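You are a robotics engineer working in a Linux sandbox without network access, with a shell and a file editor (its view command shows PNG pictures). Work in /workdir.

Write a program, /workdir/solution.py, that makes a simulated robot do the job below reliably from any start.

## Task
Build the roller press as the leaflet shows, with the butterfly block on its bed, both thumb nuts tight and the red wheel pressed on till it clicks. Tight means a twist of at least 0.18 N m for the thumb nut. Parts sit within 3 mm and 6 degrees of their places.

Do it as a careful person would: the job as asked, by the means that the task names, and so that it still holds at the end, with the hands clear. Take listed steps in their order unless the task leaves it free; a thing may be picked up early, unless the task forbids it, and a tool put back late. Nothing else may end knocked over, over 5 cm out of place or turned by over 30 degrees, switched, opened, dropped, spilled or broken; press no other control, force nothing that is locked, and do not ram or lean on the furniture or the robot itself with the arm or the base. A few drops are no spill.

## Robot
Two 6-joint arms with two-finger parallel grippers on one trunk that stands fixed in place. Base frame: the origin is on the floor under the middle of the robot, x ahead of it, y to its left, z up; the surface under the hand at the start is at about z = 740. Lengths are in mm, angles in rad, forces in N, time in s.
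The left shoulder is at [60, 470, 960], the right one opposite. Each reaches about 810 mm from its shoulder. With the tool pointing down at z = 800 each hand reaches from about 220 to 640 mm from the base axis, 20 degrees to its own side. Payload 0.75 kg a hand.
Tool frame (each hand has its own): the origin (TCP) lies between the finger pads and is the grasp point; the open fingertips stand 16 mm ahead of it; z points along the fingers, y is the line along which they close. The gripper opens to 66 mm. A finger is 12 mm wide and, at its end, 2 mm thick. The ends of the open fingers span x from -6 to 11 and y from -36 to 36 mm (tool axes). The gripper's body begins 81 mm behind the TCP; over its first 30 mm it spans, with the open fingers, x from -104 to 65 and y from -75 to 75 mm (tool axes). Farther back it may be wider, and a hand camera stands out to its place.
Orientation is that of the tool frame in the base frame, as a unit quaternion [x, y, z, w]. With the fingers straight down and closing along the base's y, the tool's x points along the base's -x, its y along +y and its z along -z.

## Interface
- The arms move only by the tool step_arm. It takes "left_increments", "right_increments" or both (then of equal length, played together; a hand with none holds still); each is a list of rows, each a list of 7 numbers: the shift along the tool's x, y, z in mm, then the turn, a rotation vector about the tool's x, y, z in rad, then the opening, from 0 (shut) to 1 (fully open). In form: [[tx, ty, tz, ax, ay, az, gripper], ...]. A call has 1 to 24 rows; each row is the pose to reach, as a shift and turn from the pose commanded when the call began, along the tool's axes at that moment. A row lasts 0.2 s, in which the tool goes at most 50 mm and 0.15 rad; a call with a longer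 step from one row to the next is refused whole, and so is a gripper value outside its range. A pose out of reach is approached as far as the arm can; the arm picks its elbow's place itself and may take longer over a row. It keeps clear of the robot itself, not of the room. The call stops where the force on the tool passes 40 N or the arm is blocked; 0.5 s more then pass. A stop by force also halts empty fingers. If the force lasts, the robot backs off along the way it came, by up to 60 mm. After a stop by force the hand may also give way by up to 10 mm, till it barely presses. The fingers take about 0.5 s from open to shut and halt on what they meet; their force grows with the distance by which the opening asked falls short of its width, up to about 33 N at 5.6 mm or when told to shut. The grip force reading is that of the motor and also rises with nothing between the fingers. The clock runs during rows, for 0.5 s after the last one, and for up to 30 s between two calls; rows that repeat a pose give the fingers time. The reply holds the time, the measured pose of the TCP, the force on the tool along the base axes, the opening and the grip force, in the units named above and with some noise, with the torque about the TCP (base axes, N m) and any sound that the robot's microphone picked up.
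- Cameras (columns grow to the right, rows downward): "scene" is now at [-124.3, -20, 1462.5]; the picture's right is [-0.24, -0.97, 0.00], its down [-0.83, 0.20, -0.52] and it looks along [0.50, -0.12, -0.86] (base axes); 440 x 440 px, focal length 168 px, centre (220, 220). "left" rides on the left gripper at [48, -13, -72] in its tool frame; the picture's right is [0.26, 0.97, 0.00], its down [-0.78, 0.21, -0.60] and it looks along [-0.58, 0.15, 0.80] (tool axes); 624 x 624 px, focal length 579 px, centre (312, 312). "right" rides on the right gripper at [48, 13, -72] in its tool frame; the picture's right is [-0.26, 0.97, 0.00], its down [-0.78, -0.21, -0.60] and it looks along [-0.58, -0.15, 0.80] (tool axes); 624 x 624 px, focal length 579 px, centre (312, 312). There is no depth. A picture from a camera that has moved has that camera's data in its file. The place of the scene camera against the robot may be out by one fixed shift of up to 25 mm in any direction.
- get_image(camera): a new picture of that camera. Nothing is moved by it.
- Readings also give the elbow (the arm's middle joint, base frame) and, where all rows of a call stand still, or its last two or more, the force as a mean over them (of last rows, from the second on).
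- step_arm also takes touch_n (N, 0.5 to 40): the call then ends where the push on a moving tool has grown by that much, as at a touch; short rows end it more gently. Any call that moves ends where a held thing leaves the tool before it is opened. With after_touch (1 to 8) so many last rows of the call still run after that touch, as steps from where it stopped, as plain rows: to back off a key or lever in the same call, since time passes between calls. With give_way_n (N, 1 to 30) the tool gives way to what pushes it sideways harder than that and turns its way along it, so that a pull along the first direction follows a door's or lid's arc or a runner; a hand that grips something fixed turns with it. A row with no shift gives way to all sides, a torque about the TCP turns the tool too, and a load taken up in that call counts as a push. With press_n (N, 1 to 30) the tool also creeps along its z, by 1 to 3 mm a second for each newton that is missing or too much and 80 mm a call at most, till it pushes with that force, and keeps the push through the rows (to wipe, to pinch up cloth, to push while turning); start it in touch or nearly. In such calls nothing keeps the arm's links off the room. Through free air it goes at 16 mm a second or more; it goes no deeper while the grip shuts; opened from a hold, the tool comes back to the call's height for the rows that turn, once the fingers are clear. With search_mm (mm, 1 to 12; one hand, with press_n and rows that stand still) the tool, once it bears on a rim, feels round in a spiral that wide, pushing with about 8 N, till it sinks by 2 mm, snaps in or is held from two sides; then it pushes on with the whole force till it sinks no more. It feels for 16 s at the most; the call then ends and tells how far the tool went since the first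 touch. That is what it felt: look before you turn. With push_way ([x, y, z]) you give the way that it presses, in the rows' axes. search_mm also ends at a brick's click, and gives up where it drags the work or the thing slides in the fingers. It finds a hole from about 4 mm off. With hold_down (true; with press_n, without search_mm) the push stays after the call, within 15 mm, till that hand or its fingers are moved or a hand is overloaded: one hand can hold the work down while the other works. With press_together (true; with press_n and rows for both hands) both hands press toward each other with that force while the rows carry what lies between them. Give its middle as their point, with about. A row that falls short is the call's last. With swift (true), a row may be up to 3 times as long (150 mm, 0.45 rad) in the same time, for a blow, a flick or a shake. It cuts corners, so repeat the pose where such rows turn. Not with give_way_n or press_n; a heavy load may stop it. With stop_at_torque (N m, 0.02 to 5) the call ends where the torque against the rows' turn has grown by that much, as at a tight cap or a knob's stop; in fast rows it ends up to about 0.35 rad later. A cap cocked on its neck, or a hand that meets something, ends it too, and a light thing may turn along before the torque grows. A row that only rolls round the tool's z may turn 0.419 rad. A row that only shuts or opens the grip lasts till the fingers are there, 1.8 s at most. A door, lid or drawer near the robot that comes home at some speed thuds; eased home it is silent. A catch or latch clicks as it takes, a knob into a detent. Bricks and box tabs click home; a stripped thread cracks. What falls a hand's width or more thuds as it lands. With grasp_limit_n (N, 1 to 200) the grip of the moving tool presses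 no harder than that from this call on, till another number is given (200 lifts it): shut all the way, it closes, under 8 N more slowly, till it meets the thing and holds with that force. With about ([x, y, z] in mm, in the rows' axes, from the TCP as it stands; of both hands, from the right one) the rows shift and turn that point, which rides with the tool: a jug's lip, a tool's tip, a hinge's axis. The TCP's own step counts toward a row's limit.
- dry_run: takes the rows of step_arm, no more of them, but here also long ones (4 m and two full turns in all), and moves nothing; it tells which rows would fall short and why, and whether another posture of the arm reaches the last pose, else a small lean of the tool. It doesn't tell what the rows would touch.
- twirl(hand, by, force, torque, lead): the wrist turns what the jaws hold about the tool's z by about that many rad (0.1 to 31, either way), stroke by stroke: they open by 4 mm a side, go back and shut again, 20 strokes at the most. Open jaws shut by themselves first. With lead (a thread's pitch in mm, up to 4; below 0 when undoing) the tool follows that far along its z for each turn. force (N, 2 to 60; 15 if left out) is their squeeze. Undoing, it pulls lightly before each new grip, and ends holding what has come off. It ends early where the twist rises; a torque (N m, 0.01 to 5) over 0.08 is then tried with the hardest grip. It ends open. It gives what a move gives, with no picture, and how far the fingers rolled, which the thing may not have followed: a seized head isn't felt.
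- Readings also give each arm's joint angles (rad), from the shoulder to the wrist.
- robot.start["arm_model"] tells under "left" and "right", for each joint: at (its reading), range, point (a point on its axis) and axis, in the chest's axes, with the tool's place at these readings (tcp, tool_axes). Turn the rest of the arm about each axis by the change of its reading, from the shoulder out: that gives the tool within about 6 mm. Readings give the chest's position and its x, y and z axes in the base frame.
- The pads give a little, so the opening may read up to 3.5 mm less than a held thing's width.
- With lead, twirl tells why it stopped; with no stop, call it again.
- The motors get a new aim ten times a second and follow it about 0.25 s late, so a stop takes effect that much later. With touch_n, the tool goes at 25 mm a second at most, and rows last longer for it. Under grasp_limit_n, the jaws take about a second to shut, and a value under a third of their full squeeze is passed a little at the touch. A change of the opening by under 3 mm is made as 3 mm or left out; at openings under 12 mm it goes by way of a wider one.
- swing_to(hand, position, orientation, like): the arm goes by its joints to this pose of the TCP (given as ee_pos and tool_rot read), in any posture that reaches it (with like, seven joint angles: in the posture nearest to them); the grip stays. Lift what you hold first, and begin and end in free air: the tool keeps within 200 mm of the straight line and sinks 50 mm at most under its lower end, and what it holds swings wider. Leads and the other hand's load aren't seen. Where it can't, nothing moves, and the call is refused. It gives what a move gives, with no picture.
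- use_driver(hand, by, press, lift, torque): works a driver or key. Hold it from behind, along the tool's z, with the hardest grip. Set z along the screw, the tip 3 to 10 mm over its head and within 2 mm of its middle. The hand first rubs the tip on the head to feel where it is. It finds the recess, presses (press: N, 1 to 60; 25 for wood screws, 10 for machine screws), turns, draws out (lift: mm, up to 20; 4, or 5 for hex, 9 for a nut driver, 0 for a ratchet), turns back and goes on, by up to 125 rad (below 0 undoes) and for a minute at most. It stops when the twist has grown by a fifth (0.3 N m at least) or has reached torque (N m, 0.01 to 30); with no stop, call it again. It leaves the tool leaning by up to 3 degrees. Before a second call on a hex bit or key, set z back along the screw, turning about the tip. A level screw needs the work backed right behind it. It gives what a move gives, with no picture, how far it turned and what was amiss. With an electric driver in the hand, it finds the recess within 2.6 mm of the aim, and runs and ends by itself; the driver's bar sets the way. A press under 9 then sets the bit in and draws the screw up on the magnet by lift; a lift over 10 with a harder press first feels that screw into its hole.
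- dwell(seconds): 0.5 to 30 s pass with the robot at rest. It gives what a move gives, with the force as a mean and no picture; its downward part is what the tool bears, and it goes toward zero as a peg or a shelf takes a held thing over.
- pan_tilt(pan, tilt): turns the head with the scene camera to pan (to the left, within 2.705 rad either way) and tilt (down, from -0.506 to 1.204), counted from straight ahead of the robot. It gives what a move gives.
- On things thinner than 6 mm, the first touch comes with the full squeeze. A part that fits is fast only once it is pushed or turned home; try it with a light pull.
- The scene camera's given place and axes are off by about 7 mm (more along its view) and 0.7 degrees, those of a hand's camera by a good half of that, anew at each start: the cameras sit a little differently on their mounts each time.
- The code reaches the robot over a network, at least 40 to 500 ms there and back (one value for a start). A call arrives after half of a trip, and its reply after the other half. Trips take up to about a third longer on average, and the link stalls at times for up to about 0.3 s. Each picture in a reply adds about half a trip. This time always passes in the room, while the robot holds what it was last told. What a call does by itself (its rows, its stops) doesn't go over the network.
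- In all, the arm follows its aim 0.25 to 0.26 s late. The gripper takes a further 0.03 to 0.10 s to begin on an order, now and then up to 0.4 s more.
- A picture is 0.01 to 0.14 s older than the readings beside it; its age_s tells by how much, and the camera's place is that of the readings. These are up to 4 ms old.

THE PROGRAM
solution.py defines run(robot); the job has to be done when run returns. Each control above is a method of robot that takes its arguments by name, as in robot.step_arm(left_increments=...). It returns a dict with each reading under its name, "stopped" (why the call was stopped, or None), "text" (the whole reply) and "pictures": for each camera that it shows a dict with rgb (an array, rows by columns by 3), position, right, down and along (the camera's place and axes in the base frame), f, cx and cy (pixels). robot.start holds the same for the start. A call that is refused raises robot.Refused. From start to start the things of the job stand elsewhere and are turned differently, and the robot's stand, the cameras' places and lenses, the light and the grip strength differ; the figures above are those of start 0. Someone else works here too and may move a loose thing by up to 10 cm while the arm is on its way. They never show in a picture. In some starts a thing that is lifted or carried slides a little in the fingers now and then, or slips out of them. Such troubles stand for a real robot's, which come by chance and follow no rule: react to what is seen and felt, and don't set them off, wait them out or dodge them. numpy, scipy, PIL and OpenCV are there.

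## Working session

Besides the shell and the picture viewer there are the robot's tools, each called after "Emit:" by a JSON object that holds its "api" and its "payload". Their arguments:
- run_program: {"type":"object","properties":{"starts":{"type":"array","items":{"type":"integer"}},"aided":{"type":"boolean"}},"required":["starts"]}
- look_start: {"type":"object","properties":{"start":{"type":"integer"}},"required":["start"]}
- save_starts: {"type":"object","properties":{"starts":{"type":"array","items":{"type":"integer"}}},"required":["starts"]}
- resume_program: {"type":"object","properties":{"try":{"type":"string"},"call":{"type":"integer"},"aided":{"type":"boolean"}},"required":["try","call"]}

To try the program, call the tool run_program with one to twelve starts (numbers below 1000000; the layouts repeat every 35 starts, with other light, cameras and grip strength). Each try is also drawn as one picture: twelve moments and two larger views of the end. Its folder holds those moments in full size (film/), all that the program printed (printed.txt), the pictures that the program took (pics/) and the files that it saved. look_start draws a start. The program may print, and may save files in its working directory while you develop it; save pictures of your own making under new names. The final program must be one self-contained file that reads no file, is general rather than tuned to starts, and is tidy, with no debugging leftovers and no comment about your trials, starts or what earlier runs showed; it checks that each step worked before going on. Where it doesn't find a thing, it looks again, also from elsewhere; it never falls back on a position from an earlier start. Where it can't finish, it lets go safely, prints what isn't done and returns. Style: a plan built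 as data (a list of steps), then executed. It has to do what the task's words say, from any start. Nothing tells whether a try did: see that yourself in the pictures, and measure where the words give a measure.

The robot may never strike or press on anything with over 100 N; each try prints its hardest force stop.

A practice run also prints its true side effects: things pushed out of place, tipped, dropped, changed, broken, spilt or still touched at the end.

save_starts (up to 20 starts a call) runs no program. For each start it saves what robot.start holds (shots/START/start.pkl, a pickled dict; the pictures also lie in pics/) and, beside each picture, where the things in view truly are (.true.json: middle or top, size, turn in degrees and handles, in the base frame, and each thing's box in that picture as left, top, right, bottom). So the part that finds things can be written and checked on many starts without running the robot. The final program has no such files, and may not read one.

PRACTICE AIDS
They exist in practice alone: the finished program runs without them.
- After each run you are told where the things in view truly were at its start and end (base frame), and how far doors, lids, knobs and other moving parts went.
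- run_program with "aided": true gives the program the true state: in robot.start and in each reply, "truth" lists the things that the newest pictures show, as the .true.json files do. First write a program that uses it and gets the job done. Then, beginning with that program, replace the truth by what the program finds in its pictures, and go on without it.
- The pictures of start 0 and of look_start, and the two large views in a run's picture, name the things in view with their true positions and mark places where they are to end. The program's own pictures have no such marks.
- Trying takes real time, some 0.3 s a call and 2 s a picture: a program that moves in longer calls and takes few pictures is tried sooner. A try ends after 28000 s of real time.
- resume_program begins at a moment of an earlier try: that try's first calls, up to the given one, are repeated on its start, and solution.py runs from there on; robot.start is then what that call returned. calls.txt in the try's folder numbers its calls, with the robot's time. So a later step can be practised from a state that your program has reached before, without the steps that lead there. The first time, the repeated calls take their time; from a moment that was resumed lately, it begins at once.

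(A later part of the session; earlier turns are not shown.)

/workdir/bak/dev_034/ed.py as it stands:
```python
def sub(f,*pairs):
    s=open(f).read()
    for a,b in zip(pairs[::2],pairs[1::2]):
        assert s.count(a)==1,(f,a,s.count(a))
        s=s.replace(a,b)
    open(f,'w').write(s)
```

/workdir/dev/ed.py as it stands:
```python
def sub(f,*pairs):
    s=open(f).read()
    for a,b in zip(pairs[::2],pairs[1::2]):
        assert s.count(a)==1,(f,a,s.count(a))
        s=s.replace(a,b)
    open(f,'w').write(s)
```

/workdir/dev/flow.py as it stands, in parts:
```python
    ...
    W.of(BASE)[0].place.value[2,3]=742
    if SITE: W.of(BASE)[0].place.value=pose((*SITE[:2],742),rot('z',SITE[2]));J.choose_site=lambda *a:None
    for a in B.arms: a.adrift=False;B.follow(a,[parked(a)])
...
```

```bash
cd /workdir/dev && cat > /tmp/t.py <<'EOF'
from ed import sub
sub('flow.py', "J.choose_site=lambda *a:None", "S.dragged=True")
EOF
python3 - < /tmp/t.py
(python3 flow.py 8,404,4,-83 8,425,-30,105 8,440,-10,-110 0,385,-95,70 0,378,-60,-75 20,315,-75,-70 30,345,-100,72 30,335,-150,105 26,315,-25,108 5,350,-85,-72 14,345,-45,110 > /tmp/f1.txt 2>&1 &
python3 flow.py 8,430,20,75 8,420,-50,-95 0,390,-100,-108 20,320,-115,108 30,340,-110,-108 26,320,-65,-72 15,350,-90,70 16,345,-40,-108 3,325,0,72 7,350,-60,110 12,355,-5,-72 > /tmp/f2.txt 2>&1 &) ; cat build.py; cat parts.py
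```

```text
import sys,re
def build(mods,out='/workdir/solution.py',extra='',head=''):
    imports=[];body=[]
    for m in mods:
        t=open(f'/workdir/dev/{m}.py').read();keep=[]
        for l in t.split('\n'):
            if re.match(r'from \w+ import \*',l): continue
            if re.match(r'(import|from) [\w.]+',l):
                if l not in imports: imports.append(l)
            else: keep.append(l)
        body.append('\n'.join(keep).strip('\n'))
    src=head+'\n'.join(imports)+'\n\n\n'+'\n\n\n'.join(body)+'\n'+extra
    open(out,'w').write(src);compile(src,out,'exec')
if __name__=='__main__': build(sys.argv[1:])
from shape import *
from belief import *

UP = (0, 0, 1)
UPRIGHT = np.eye(3)
ON_SIDES = (UPRIGHT, rot("y", 90), rot("x", 90), rot("x", 180))
TILTS = [rot("zxz", (-a, 20, a)) for a in range(0, 360, 60)]
RODS = ((68, 16), (-68, -16))


def flat(outline, axis, at):
    return np.insert(np.array(outline, float), axis, at, axis=1)


def base_shape():
    outline = rounded(85, 70, 8)
    end = prism(np.vstack([outline[outline[:, 0] > 0], [(54.5, 70), (54.5, -70)]]), 2, 0, 20)
    plate = (mirrored([end] + mirrored([box(20.5, 54.5, 28.5, 70, 0, 20)], 1), 0)
             + mirrored([box(-20.5, 20.5, 56.5, 70, 0, 20), box(-20.5, 20.5, 28.5, 43.5, 0, 20)], 1)
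             + [box(-39.5, 39.5, -28.5, 28.5, 0, 20), box(-54.5, 54.5, -70, 70, 0, 8)])
    rods = [np.vstack([prism(circle(4, x, y, 16), 2, 20, 125), flat(circle(3, x, y, 16), 2, 128)]) for x, y in RODS]
    label = flat([(-76, -62.7), (-32, -62.7), (-32, -46.3), (-76, -46.3)], 2, 20)
    return Shape(plate + rods, ["green"] * len(plate) + [""], [(label, UP, "warm")], step=3)


def cheek_shape():
    prong = prism([(8.1, 26), (28, 26), (28, 100), (10.1, 100), (8.1, 98)], 0, -7, 7)
    return Shape(mirrored([prong], 1) + [box(-7, 7, -28, 28, 0, 26)], ["green"])


def rest_shape():
    head = prism([(-20, 33), (20, 33), (34, 48), (34, 55), (-34, 55), (-34, 48)], 1, -6, 6)
    ear = prism([(29, 55), (34, 55), (34, 61), (30.6, 61), (29, 59.4)], 1, -6, 6)
    return Shape([box(-20, 20, -6, 6, 0, 33), head] + mirrored([ear], 0), ["white"])


def slider_shape(height, paint, notch_below):
    """A bearing or a pressure block: a notched body between two flanges."""
    (y0, z0), (y1, z1), y2 = (2.1, height - 10.6), (4.6, height - 7), 6.4
    halves = ([(0, 0), (7.7, 0), (7.7, z0), (0, z0)], [(y0, z0), (7.7, z0), (7.7, z1), (y1, z1)],
              [(y1, z1), (7.7, z1), (7.7, height), (y2, height)])
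    pieces = [prism(half, 0, -10.5, 10.5) for half in halves] + mirrored([box(7.8, 10.5, 7.7, 13, 0, height)], 0)
    pieces = [piece * (1, 1, -1) + (0, 0, height) if notch_below else piece for piece in mirrored(pieces, 1)]
    return Shape(pieces, [paint], step=1.5)


def roller_shape(reach, paint):
    return Shape([prism(circle(15, n=32), 0, -33.2, 33.2), prism(circle(4, n=16), 0, -59.7, reach)], [paint, "steel"], spin=0)


def bed_shape():
    frame = [box(-26, 26, -79.4, -75.4, 8.2, 12), box(-26, 26, -37.4, -33.4, 8.2, 12)] + mirrored([box(22, 26, -75.4, -37.4, 8.2, 12)], 0)
    return Shape([box(-28, 28, -85, 85, 0, 8.2)] + frame, ["dark"], step=2.5)


def block_shape():
    wing = np.array([(1.6, 8.3), (5, 11.4), (10, 13.7), (14, 13.9), (16.5, 12.7), (17.8, 10.6), (16.9, 6.2), (13.3, 1.9),
                     (8.3, -1.1), (11.6, -6.8), (12, -9.6), (10.7, -11.7), (7.6, -12.2), (4, -10.4), (2, -8.6)])
    butterfly = flat(np.vstack([wing, wing[::-1] * (-1, 1)]), 2, 13.5)
    return Shape([box(-20.8, 20.8, -17.8, 17.8, 0, 11.6)], ["warm"], [(butterfly, UP, "teal")])


def bridge_shape():
    holes = [(flat(circle(4.7, x, y, 12), 2, 10), UP, "") for x, y in RODS]
    return Shape([prism(rounded(82, 25, 6), 2, 0, 10)], ["green"], holes, step=2.5)


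def nut_shape():
    rings = ((12.25, 0), (12.85, 1.4), (12.85, 12.5), (12.45, 13.9), (11.55, 15))
    return Shape([np.vstack([flat(circle(radius), 2, z) for radius, z in rings])], ["gold"], step=1.5, spin=2)


def wheel_shape():
    disc = np.vstack([prism(circle(radius, n=32), 0, -x, x) for radius, x in ((24.6, 7), (24.3, 8.2), (23.6, 9))])
    return Shape([disc], ["red"], [(flat(circle(4.4, n=12), 0, -9), (-1, 0, 0), "")], spin=0)


def finger_pieces():
    """One finger; y counts from half the opening."""
    tip = flat([(-0.7, 0), (9.2, 0), (9.2, 2), (-0.7, 2)], 2, 15.1)
    waist = flat([(-17, 4.4), (18, 4.4), (18, 21.5), (-17, 21.5)], 2, -29)
    return [np.vstack([tip, waist]), np.vstack([waist, box(-29, 31, 6.5, 29, -62, -52)]), box(-21, 21, 8, 30, -81, -62)]


def palm_pieces(*sides):
    housing = prism([(-28, -152), (-28, -125), (-62, -122), (-95, -101), (-115, -122), (-75, -155)], 1, -23, 23)
    return [box(-24, 26, -75, 75, -107, -81), box(-28, 24, -20, 20, -200, -107), housing,
            *(box(26, 68, 0, 28 * side, -95, -66) for side in sides)]


class Kind:
    """A sort of thing: its shape, the patch of paint it is spotted by, how it may lie and be pinched."""

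    def __init__(self, name, count, shape, patch, pinches=(), lies=(UPRIGHT,), same_turned=True, rocks=False, askew=180):
        self.name, self.count, self.shape, self.pinches, self.lies, self.rocks = name, count, shape, pinches, lies, rocks
        self.paint, self.girth, self.patch = patch[0], patch[1], np.array(patch[2:] or shape.middle, float)
        self.same_turned, self.fixed, self.notched = same_turned, askew < 180, lies is ON_SIDES
        self.twins = [pose(R=rot("z", yaw)) for yaw in (0, 180)[:1 + same_turned]]
        if shape.spin is not None:
            self.twins = [twin @ pose(R=rot("xyz"[shape.spin], a)) for twin in self.twins for a in range(0, 360, 15)]
        self.stances = self.stand([*lies, *TILTS * rocks], askew)
        self.height = apply(self.stances[0], self.patch)[2]

    def stand(self, lies, askew=180):
        """The poses on a top of a thing that lies in these ways, turned by up to askew degrees."""
        turns = [rot("z", yaw) @ lie for lie in lies for yaw in range(-askew, askew + 1, 10)]
        turns = {self.looks(R): R for R in turns}.values()
        return [pose((0, 0, self.rise(pose(R=R)) - (R @ self.shape.middle)[2]), R) for R in turns]

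    def tumbles(self):
        """The poses in which a fall may leave a thing, flat or propped up."""
        faces = ON_SIDES if self.notched else [*ON_SIDES[:3], rot("y", -90), rot("x", -90)]
        return self.stand([tilt @ face for tilt in (UPRIGHT, *TILTS) for face in faces])

    def looks(self, R):
        """A key that is the same for turns that cannot be told apart."""
        axes = slice(None) if self.shape.spin is None else self.shape.spin
        return min(tuple((R @ twin[:3, :3])[:, axes].round(1).flat) for twin in self.twins)

    def rise(self, T):
        """About how high the middle stands over the table, turned as in T."""
        return 4 - ((self.shape.corners - self.shape.middle) @ T[2, :3]).min()


def pinches(across, width, *points, cost=0.0):
    """Ways to pinch across an axis, with the fingers' ends 5 mm beyond each point."""
    return [(across, width, point, cost) for point in points]


def slider_pinches(height, other):
    return (pinches(0, 21, (0, 0, height)) + pinches(0, 21, (0, 5, height), (0, 0, other), cost=0.7)
            + pinches(1, 26, (9, 0, 14), cost=2))


BOARD = Kind("board", 2, Shape([box(-150, 150, -125, 125, 0, 6)], ["grey"], step=5), ("grey", 130), askew=20)
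LEAFLET = Kind("leaflet", 1, Shape([prism([(0, 0), (1, 0), (126, 269), (125, 269)], 1, -210, 210)], ["paper"], step=8),
               ("paper", 170), same_turned=False, askew=30)
BASE = Kind("base", 1, base_shape(), ("green", 80, 0, 0, 20), pinches(1, 13.5, (0, 63.2, 15.5), (0, -63.2, 15.5)),
            same_turned=False)
CHEEK = Kind("cheek", 2, cheek_shape(), ("green", 35), pinches(1, 56, (0, 0, 84)) + pinches(0, 14, (0, 18, 84), cost=1.5),
             (UPRIGHT, rot("y", 90)))
BEARING = Kind("bearing", 2, slider_shape(20, "gold", False), ("gold", 16),
               slider_pinches(8, 14), ON_SIDES, rocks=True)
DRIVE = Kind("drive roller", 1, roller_shape(96, "steel"), ("steel", 25, 0, 0, 0), pinches(1, 30, (2, 0, -3)),
             same_turned=False)
REST = Kind("bed rest", 2, rest_shape(), ("white", 30), pinches(1, 12, (0, 0, 47)) + pinches(1, 12, (24, 0, 50), cost=0.7)
            + pinches(0, 40, (0, 4, 11), cost=3), (UPRIGHT, rot("x", 90)))
BED = Kind("bed", 1, bed_shape(), ("dark", 45), pinches(0, 56, (0, 0, 6.5)) + pinches(0, 56, (0, -35, 6.5), (0, 35, 6.5), cost=0.5)
           + pinches(0, 56, (0, -67, 6.5), (0, 70, 6.5), cost=3) + pinches(0, 56, (0, 0, 9), (0, -35, 9), cost=4), same_turned=False, rocks=True)
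BLOCK = Kind("butterfly block", 1, block_shape(), ("teal", 14, 0, 0, 13), pinches(0, 42, (0, 0, 11)) + pinches(1, 36, (0, 0, 11)),
             same_turned=False, rocks=True)
ROLLER = Kind("top roller", 1, roller_shape(59.7, "blue"), ("blue", 25), pinches(1, 30, (0, 0, -3)))
PRESSER = Kind("pressure block", 2, slider_shape(26, "black", True), ("black", 17),
               slider_pinches(20, 14), ON_SIDES, rocks=True)
BRIDGE = Kind("bridge", 1, bridge_shape(), ("green", 45), pinches(1, 50, (0, 0, 7)) + pinches(1, 50, (25, 0, 7), cost=1))
NUT = Kind("thumb nut", 2, nut_shape(), ("gold", 13), pinches(1, 25, (0, 0, 9.5)) + pinches(1, 25, (0, 0, 12), cost=1.5), same_turned=False, rocks=True)
WHEEL = Kind("wheel", 1, wheel_shape(), ("red", 24), pinches(1, 49, (0, 0, -3)), (UPRIGHT, rot("y", 90), rot("y", -90)),
             same_turned=False)
PARTS = (BASE, WHEEL, ROLLER, BLOCK, BRIDGE, CHEEK, NUT, BEARING, BED, REST, DRIVE, PRESSER)


class Step:
    """A step of the leaflet: a part, its place on the base, and how it gets there.

    The part comes in against the direction way, guided by the part of the earlier step host (else by the base)
    over the last travel mm. It has found the guide once it is in by bite mm, is lined up anew where the guide
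    narrows, ledge mm before its place, and is let go short mm before it. In its place it has some play, in mm
    along the base's axes and in degrees. It bears on the parts of the earlier steps under, which are seen to again after it."""

    def __init__(self, kind, at, travel, host=None, short=0.0, ledge=0.0, way=UP, bite=2.2, play=((0.5, 0.5, 0.3), 1),
                 ending="seat", under=()):
        self.kind, self.place, self.travel, self.short, self.way = kind, pose(at), travel, short, np.array(way, float)
        self.host, self.bite, self.ledge, self.play, self.ending, self.under = host, bite, ledge, spread(*play), ending, under
        self.thing, self.unfastened = None, ending != "seat"
        self.seen = self.misses = self.visits = 0

    @property
    def socketed(self):
        """Whether the part stands in a close socket of the base."""
        return self.kind in (CHEEK, REST)


def leaflet_steps():
    cheeks = [Step(CHEEK, (x, 0, 8), 12) for x in (47, -47)]
    drive = Step(DRIVE, (0, 0, 48), 64, ledge=21, play=((3, 0.4, 0.4), 0.3))
    bed = Step(BED, (0, 0, 63), 6, play=((0.8, 9, 0.3), 1))
    top = Step(ROLLER, (0, 0, 86), 26, play=((3, 0.4, 0.4), 0.3), under=[bed])
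    return [
        *cheeks,
        *(Step(BEARING, (x, 0, 34), 74, cheek) for x, cheek in zip((47, -47), cheeks)),
        drive,
        *(Step(REST, (0, y, 8), 12, bite=2.8) for y in (50, -50)),
        bed,
        Step(BLOCK, (0, -56.4, 71), 4, bed, bite=1.5, under=[bed]),
        top,
        *(Step(PRESSER, (x, 0, 80), 28, cheek, short=9, under=[top]) for x, cheek in zip((47, -47), cheeks)),
        Step(BRIDGE, (0, 0, 108), 20.5),
        *(Step(NUT, (*rod, 118), 10, bite=1.2, ending="screw") for rod in RODS),
        Step(WHEEL, (93, 0, 48), 15, drive, way=(1, 0, 0), bite=9, ending="press_on", under=[bed]),
    ]
```

```bash
cd /workdir/dev && cat belief.py shape.py; tail -20 geo.py
```

```text
from geo import *


class Belief:
    """The joint covariance of everything that the pictures help to measure (a Kalman filter)."""

    def __init__(self):
        self.cov = np.zeros((0, 0))
        self.unknowns = []

    def add(self, value, sigma):
        unknown = Unknown(value, slice(len(self.cov), len(self.cov) + len(sigma)))
        self.cov = np.pad(self.cov, (0, len(sigma)))
        self.unknowns.append(unknown)
        self.loosen(unknown, sigma)
        return unknown

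    def loosen(self, unknown, sigma, keep=1.0):
        """Adds doubt; of the doubt so far, and its ties to the rest, the share keep remains."""
        self.cov[unknown.at] *= keep
        self.cov[:, unknown.at] *= keep
        sigma = np.asarray(sigma, float)
        self.cov[unknown.at, unknown.at] += np.diag(sigma ** 2) if sigma.ndim == 1 else sigma

    def rebase(self, unknown, J):
        """The unknown's error becomes J times the errors so far."""
        self.cov[unknown.at] = J @ self.cov
        self.cov[:, unknown.at] = self.cov @ J.T

    def measure(self, J, pull, information, floor, only=None):
        """Takes in a fit of J's quantities, never trusted beyond floor, for all unknowns or only one."""
        PJ = self.cov @ J.T
        gain = PJ @ inv(np.eye(len(J)) + information @ (J @ PJ + floor))
        free = np.zeros(len(self.cov), bool)
        free[slice(None) if only is None else only.at] = True
        self.cov -= gain @ information @ PJ.T * (free | free[:, None])
        self.cov = (self.cov + self.cov.T) / 2
        step = gain @ pull * free
        for unknown in self.unknowns:
            unknown.correct(step[unknown.at])

    def impose(self, J, error, sigma):
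        """Takes in that J's quantities are off by error, give or take sigma."""
        self.measure(J, error / sigma ** 2, np.diag(sigma ** -2), 0)


class Unknown:
    """A pose or a list of numbers, with its rows in the covariance."""

    def __init__(self, value, at):
        self.value, self.at = value, at

    def correct(self, step):
        self.value = self.value @ twist(step) if self.value.ndim == 2 else self.value + step


def spread(mm, degrees):
    return np.r_[np.broadcast_to(mm, 3), np.radians(np.broadcast_to(degrees, 3))]
from geo import *


class Solid:
    """A union of convex pieces."""

    def __init__(self, pieces, step=12.0):
        self.pieces, self.corners = pieces, np.vstack(pieces)
        self.hulls = [ConvexHull(piece) for piece in pieces]
        planes = [np.unique(hull.equations.round(6), axis=0) for hull in self.hulls]
        self.first = np.cumsum([0] + [len(p) for p in planes[:-1]])
        self.planes = np.vstack(planes)
        self.low, self.high = self.corners.min(0), self.corners.max(0)
        self.middle = (self.low + self.high) / 2
        self.radius = np.linalg.norm(self.corners - self.middle, axis=1).max()
        edges = []
        for piece, hull in zip(pieces, self.hulls):
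            for i, around in enumerate(hull.neighbors):
                for k, j in enumerate(around):
                    n1, n2 = hull.equations[[i, j], :3]
                    if j > i and n1 @ n2 < 0.9999:
                        edges.append((*piece[np.delete(hull.simplices[i], k)], n1, n2))
        self.edges = self._sample(edges, step)
        probes = np.vstack([self.corners, self.edges[:, 0]])
        self.probes = probes[np.unique((probes / step).round(), axis=0, return_index=True)[1]]

    @staticmethod
    def _sample(edges, step):
        """Points along the edges, each with the edge's direction and the normals of its two faces."""
        rows = []
        for a, b, n1, n2 in edges:
            length = np.linalg.norm(b - a)
            count = int(length / step + 0.7)
            rows += [(a + (b - a) * (k + 0.5) / count, (b - a) / length, n1, n2) for k in range(count)]
        return np.array(rows)

    def nearest(self, points, limit):
        """How near the nearest of the points comes, or limit if that is less."""
        points = points[((points > self.low - limit) & (points < self.high + limit)).all(1)]
        return min(self.distance(points).min(), limit) if len(points) else limit

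    def distance(self, points):
        """How far points lie outside (a lower bound); below zero inside."""
        d = points @ self.planes[:, :3].T + self.planes[:, 3]
        return np.maximum.reduceat(d, self.first, axis=1).min(1)

    def hides(self, eye, points, grow=-0.03):
        """Which of the sight lines from the eye to the points pass through the solid."""
        start = self.planes[:, :3] @ eye + self.planes[:, 3] - grow
        rate = (points - eye) @ self.planes[:, :3].T
        t = -start / np.where(abs(rate) < 1e-9, 1e-9, rate)
        enter = np.maximum.reduceat(np.where(rate < 0, t, -np.inf), self.first, axis=1)
        leave = np.minimum.reduceat(np.where(rate >= 0, t, np.inf), self.first, axis=1)
        return (np.maximum(enter, 0) < np.minimum(leave, 1)).any(1)

    def skin(self, count):
        """Points strewn evenly over the surface, with their normals and the numbers of their pieces."""
        rng = np.random.default_rng(0)
        faces = np.vstack([piece[hull.simplices] for piece, hull in zip(self.pieces, self.hulls)])
        normals = np.vstack([hull.equations[:, :3] for hull in self.hulls])
        owner = np.concatenate([[i] * len(hull.simplices) for i, hull in enumerate(self.hulls)])
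        area = np.linalg.norm(np.cross(faces[:, 1] - faces[:, 0], faces[:, 2] - faces[:, 0]), axis=1)
        k = np.searchsorted(np.cumsum(area), (np.arange(count) + 0.5) / count * area.sum())
        k = rng.permutation(k)
        points = (faces[k] * rng.dirichlet((1, 1, 1), count)[:, :, None]).sum(1)
        outer = self.distance(points + 0.1 * normals[k]) > 0.05
        return points[outer], normals[k][outer], owner[k][outer]


class Shape(Solid):
    """A solid with what a camera can see of it: points along its edges, and spots of its paints."""

    def __init__(self, pieces, paints, marks=(), step=2.0, spin=None):
        super().__init__(pieces, step)
        self.spin = spin
        rows = self.edges
        turn = np.radians(np.arange(5, 360, 10))[:, None, None]
        ring = rows[:, 0] + 0.05 * (np.cos(turn) * rows[:, 2] + np.sin(turn) * np.cross(rows[:, 1], rows[:, 2]))
        filled = np.mean([self.distance(points) < 1e-4 for points in ring], axis=0)
        smooth = (rows[:, 2] * rows[:, 3]).sum(1) > 0.9
        rows = rows[np.where(smooth, filled < 0.52, (abs(filled - 0.5) > 0.07) & (filled < 0.93))]
        rows = rows[np.unique((rows[:, 0] / (0.3 * step)).round(), axis=0, return_index=True)[1]]
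        solid = len(rows)
        for line, normal, _ in marks:
            flat = [(a, b, normal, -np.array(normal)) for a, b in zip(line, np.roll(line, 1, axis=0))]
            rows = np.vstack([rows, self._sample(flat, step)])
        self.drawn = np.arange(len(rows)) >= solid
        self.points, self.along, self.n1, self.n2 = rows.transpose(1, 0, 2)
        self.smooth = (self.n1 * self.n2).sum(1) > 0.9
        self.spots, self.facing, owner = self.skin(600)
        self.paint = np.array(paints, dtype=object)[np.minimum(owner, len(paints) - 1)]
        for line, normal, paint in marks:
            across = np.flatnonzero(np.array(normal) == 0)
            outline = line[:, across].astype(np.float32)
            inside = [cv2.pointPolygonTest(outline, tuple(spot[across]), False) > 0 for spot in self.spots]
            self.paint[inside & (self.facing @ normal > 0.9)] = paint
        self._views = {}

    def edges_from(self, eye):
        """The edge points that show from the eye, and for each whether it lies on the outline."""
        f1, f2 = ((eye - self.points) * self.n1).sum(1), ((eye - self.points) * self.n2).sum(1)
        k = np.flatnonzero(np.where(self.smooth, f1 * f2 < 0, (f1 > 0) | ((f2 > 0) & ~self.drawn)))
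        k = k[~self.hides(eye, self.points[k])]
        return k, f1[k] * f2[k] < 0

    def spots_from(self, eye):
        slant = (unit(eye - self.spots) * self.facing).sum(1)
        k = np.flatnonzero((slant > np.linspace(0.1, 0.9, len(slant))) & (self.paint != ""))
        return k[~self.hides(eye, self.spots[k])]

    def glance(self, eye):
        """A few edge points and spots that show from about there; kept for the next time."""
        key = tuple(np.round(unit(eye - self.middle) * 7))
        if key not in self._views:
            edges, outline = self.edges_from(eye)
            order = np.argsort(np.random.default_rng(0).random(len(edges)) * np.where(outline, 0.4, 1))
            self._views[key] = np.resize(edges[order], 80), np.resize(self.spots_from(eye), 30)
        return self._views[key]


def circle(r, a=0, b=0, n=24):
    t = np.arange(n) * 2 * np.pi / n
    return np.c_[a + r * np.cos(t), b + r * np.sin(t)]


def rounded(a, b, r):
    t = np.radians(np.arange(0, 91, 15))
    corner = np.c_[a - r + r * np.cos(t), b - r + r * np.sin(t)]
    return np.vstack([corner * s for s in ((1, 1), (-1, 1), (-1, -1), (1, -1))])


def mirrored(pieces, axis):
    flip = np.where(np.arange(3) == axis, -1, 1)
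    return list(pieces) + [p * flip for p in pieces]


def yaw_of(T):
    return np.degrees(np.arctan2(T[1, 0], T[0, 0]))
```

```bash
sleep 560; cat /tmp/f1.txt /tmp/f2.txt | cut -c1-600
```

```text
Traceback (most recent call last):
  File "/workdir/dev/flow.py", line 70, in <module>
    if not (ok:=S.persist(action,*st,tries=2)): break
                ~~~~~~~~~^^^^^^^^^^^^^^^^^^^^
  File "/workdir/dev/job.py", line 449, in persist
    action(*things)
    ~~~~~~^^^^^^^^^
  File "/workdir/dev/job.py", line 25, in site_base
    self.size_up_base()
    ~~~~~~~~~~~~~~~~~^^
  File "/workdir/dev/job.py", line 45, in size_up_base
    base.unsettle((6, 6, 0), (0, 0, 6))
    ^^^^^^^^^^^^^
AttributeError: 'NoneType' object has no attribute 'unsettle'
Traceback (most recent call last):
  File "/workdir/dev/flow.py", line 70, in <module>
    if not (ok:=S.persist(action,*st,tries=2)): break
                ~~~~~~~~~^^^^^^^^^^^^^^^^^^^^
  File "/workdir/dev/job.py", line 449, in persist
    action(*things)
    ~~~~~~^^^^^^^^^
  File "/workdir/dev/job.py", line 25, in site_base
    self.size_up_base()
    ~~~~~~~~~~~~~~~~~^^
  File "/workdir/dev/job.py", line 45, in size_up_base
    base.unsettle((6, 6, 0), (0, 0, 6))
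    ^^^^^^^^^^^^^
AttributeError: 'NoneType' object has no attribute 'unsettle'
```

```bash
cd /workdir/dev && ls && wc -l *.py && cat build.py && cat main.py && cat flow.py
```

```text
arm.py
belief.py
body.py
build.py
dims.py
dv.py
ed.py
fakeworld.py
feas.py
flow.py
gather.py
geo.py
hands.py
job.py
kin.py
layout.py
lg.sh
main.py
mk.py
off.py
parts.py
parts0.py
plan_view.py
reach.py
rep.py
rj.py
rp.py
scout.py
sh.py
shape.py
sheet.py
sight.py
small.py
sum.py
tdet.py
tr.py
truth.py
vis0.py
world.py
x_dev.py
x_joint.py
x_noise.py
x_rep.py
x_spy.py
x_survey.py
x_try.py
   218 arm.py
    58 belief.py
   100 body.py
    14 build.py
    55 dims.py
    38 dv.py
     6 ed.py
    20 fakeworld.py
    16 feas.py
    72 flow.py
    22 gather.py
    94 geo.py
   153 hands.py
   467 job.py
    22 kin.py
   168 layout.py
    24 main.py
     9 mk.py
     7 off.py
   201 parts.py
    30 parts0.py
     8 plan_view.py
   289 reach.py
    56 rep.py
    52 rj.py
    38 rp.py
   156 scout.py
    13 sh.py
   118 shape.py
    14 sheet.py
   256 sight.py
    21 small.py
    27 sum.py
    38 tdet.py
     9 tr.py
    14 truth.py
   128 vis0.py
   373 world.py
    67 x_dev.py
    15 x_joint.py
    25 x_noise.py
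    21 x_rep.py
    58 x_spy.py
    43 x_survey.py
    13 x_try.py
  3646 total
import sys,re
def build(mods,out='/workdir/solution.py',extra='',head=''):
    imports=[];body=[]
    for m in mods:
        t=open(f'/workdir/dev/{m}.py').read();keep=[]
        for l in t.split('\n'):
            if re.match(r'from \w+ import \*',l): continue
            if re.match(r'(import|from) [\w.]+',l):
                if l not in imports: imports.append(l)
            else: keep.append(l)
        body.append('\n'.join(keep).strip('\n'))
    src=head+'\n'.join(imports)+'\n\n\n'+'\n\n\n'.join(body)+'\n'+extra
    open(out,'w').write(src);compile(src,out,'exec')
if __name__=='__main__': build(sys.argv[1:])
from job import *


def plan_for(job):
    """The whole job as a list of steps: what each is to achieve, the action, and what that acts on."""
    plan = [("find the base", job.get_bearings), ("find the parts", job.survey)]
    nuts = [step for step in job.steps if step.kind is NUT]
    for stage in (job.steps[:4], job.steps[4:]):
        plan.append(("bring the base within reach", job.site_base, stage))
        for step in stage:
            plan.append((f"fit the {step.kind.name}", job.fit, step))
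            plan += [(f"see to the {earlier.kind.name} again", job.fit, earlier) for earlier in step.under]
            plan += [("tighten the thumb nut", job.fit, nut) for nut in nuts if step is nuts[-1]]
    return plan


def run(robot):
    job = Job(robot)
    plan = plan_for(job)
    while plan and job.persist(*plan[0][1:]):
        plan.pop(0)
    clear = job.persist(job.stand_clear, tries=3)
    undone = [name for name, *_ in plan] + ["take the hands clear"] * (not clear)
    print("Not done: " + "; ".join(undone) if undone else "The press is built.")
"""Flow test with a perfect kinematic robot and no vision:  python3 flow.py layouts..."""
from fakeworld import *
from main import *
import job as J, hands as H, traceback
class F: verdict=.4;quality=.8;share=.8;good=True;surprise=0
World.forget=lambda *a:None
World.match=World.examine=lambda s,p,t:F
Scout.look=lambda s,e:None
Arm.pressing=lambda s,q,f,rub=1:s.aim
Arm.at_ease=lambda s:s.aim
Body.regain=lambda s,a:setattr(a,'adrift',False)
Arm.lag=lambda s:np.zeros(6)
LOG=[]
def send(self,aims,**k):
    for a,rows in aims.items():
        P=chain(np.array([a.aim,*rows]))[-1]
        d=np.array([untwist(inv(x)@y) for x,y in zip(P,P[1:])])
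        pure=abs(d[:,:5]).max()<1e-6;assert abs(np.diff(np.array(a.rows(rows[:24],0))[:,3:6],axis=0)).max(initial=0)<.45
        assert np.linalg.norm(d[:,:3],axis=1).max()<50 and np.linalg.norm(d[:,3:],axis=1).max()<(.41 if pure else .15),'row too long'
        assert not pure or abs(rows[-1][5]-a.aim[5])<3.1
        S.clock+=.2*len(rows)+.8*(1+len(rows)//24)
        a.aim=rows[-1];q=a.aim
        for _ in range(3): q=a.aim-a.lead(q,a.way)
        a.q=q
        if a.opening==0: a.width=a.want
        else: a.width=a.opening
        names=[x.name for x in traceback.extract_stack()]
        a.twist=0
        if 'wind_on' in names and S.offset(S.step)[0]<.9: a.twist=-.35
        if 'push_home' in names: self.clicks+=1;w=S.step.thing;w.place.value=inv(w.carrier.pose())@S.target(S.step)
        if not S.held(a) and not {'travel','clasp','grip','relax','push_home','screw'}&set(names):
            g=S.room(a).gap(movers(a,a.q,[]),2)
            if g<.5: LOG.append(f'!{names[-4]}{g:.1f}'+str([(i,k,round(Room([o[:2]]).gap([m],2),1),o[0].radius.round()) for i,o in enumerate(S.room(a).obstacles) for k,m in enumerate(movers(a,a.q,[])) if Room([o[:2]]).gap([m],2)<.5]))
Body.send=send
tk=Hands.clasp
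def clasp(s,a,t,b,k):
    a.want=b.options[k][0].width;LOG.append(f'{a.name[0]}{np.degrees(np.arccos(-b.tools[k][2,2]*.999999)):.0f}');return tk(s,a,t,b,k)
Hands.clasp=clasp
db=Job.drag_base
def drag(s,a,b,k,P):
    db(s,a,b,k,P);T=P[-1];LOG.append(f'({T[0,3]:.0f},{T[1,3]:.0f},{yaw_of(T):.0f};{len(P)})')
Job.drag_base=drag
at=Job.attend
def attend(s,st,out,*k):
    at(s,st,out,*k);LOG.append(f'q{st.thing.carrier.q[2]:.2f}'+('' if len(s.eyes)>1 else '-BLIND'))
Job.attend=attend
sd=Hands.set_down
def set_down(s,c):
    sd(s,c);LOG.append('@%.0f,%.0f'%tuple(c.thing.middle()[:2]))
Hands.set_down=set_down
for arg in sys.argv[1:]:
    i,*SITE=[int(v) for v in arg.split(',')]
    t0=time.time();B,W=world_of(i)
    class R:
        start=B.robot.start
        class Refused(Exception): pass
    S=Job(R);S.body,S.world,S.belief,S.clock=B,W,B.belief,0
    S.lenses={a:Picture(R.start['pictures'][a.name],a,[]) for a in B.arms}
    W.of(BASE)[0].place.value[2,3]=742
    if SITE: W.of(BASE)[0].place.value=pose((*SITE[:2],742),rot('z',SITE[2]));S.dragged=True
    for a in B.arms: a.adrift=False;B.follow(a,[parked(a)])
    W.stands=[apply(t.pose(),t.shape.corners) for t in W.real() if t.kind in (CHEEK,REST,DRIVE,ROLLER,WHEEL,BED,BRIDGE)]
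    LOG.clear();ok=True
    for name,action,*st in plan_for(S)[2:]:
        if st and action==S.fit: S.step=st[0]
        if name.startswith('fit'):
            st0=st[0];LOG.append('|'+st0.kind.name[:2])
            if not S.loose(st0.kind):
                t=Thing(st0.kind,S.belief,st0.place,spread(1,1));t.carrier=S.base;t.credit=2;W.things.append(t);st0.thing=t;LOG.append('?');continue
        if not (ok:=S.persist(action,*st,tries=2)): break
    S.persist(S.stand_clear,tries=1)
    print(arg,ok,' '.join(LOG),f'{S.clock:.0f}s cpu{time.time()-t0:.0f}',flush=True)
```

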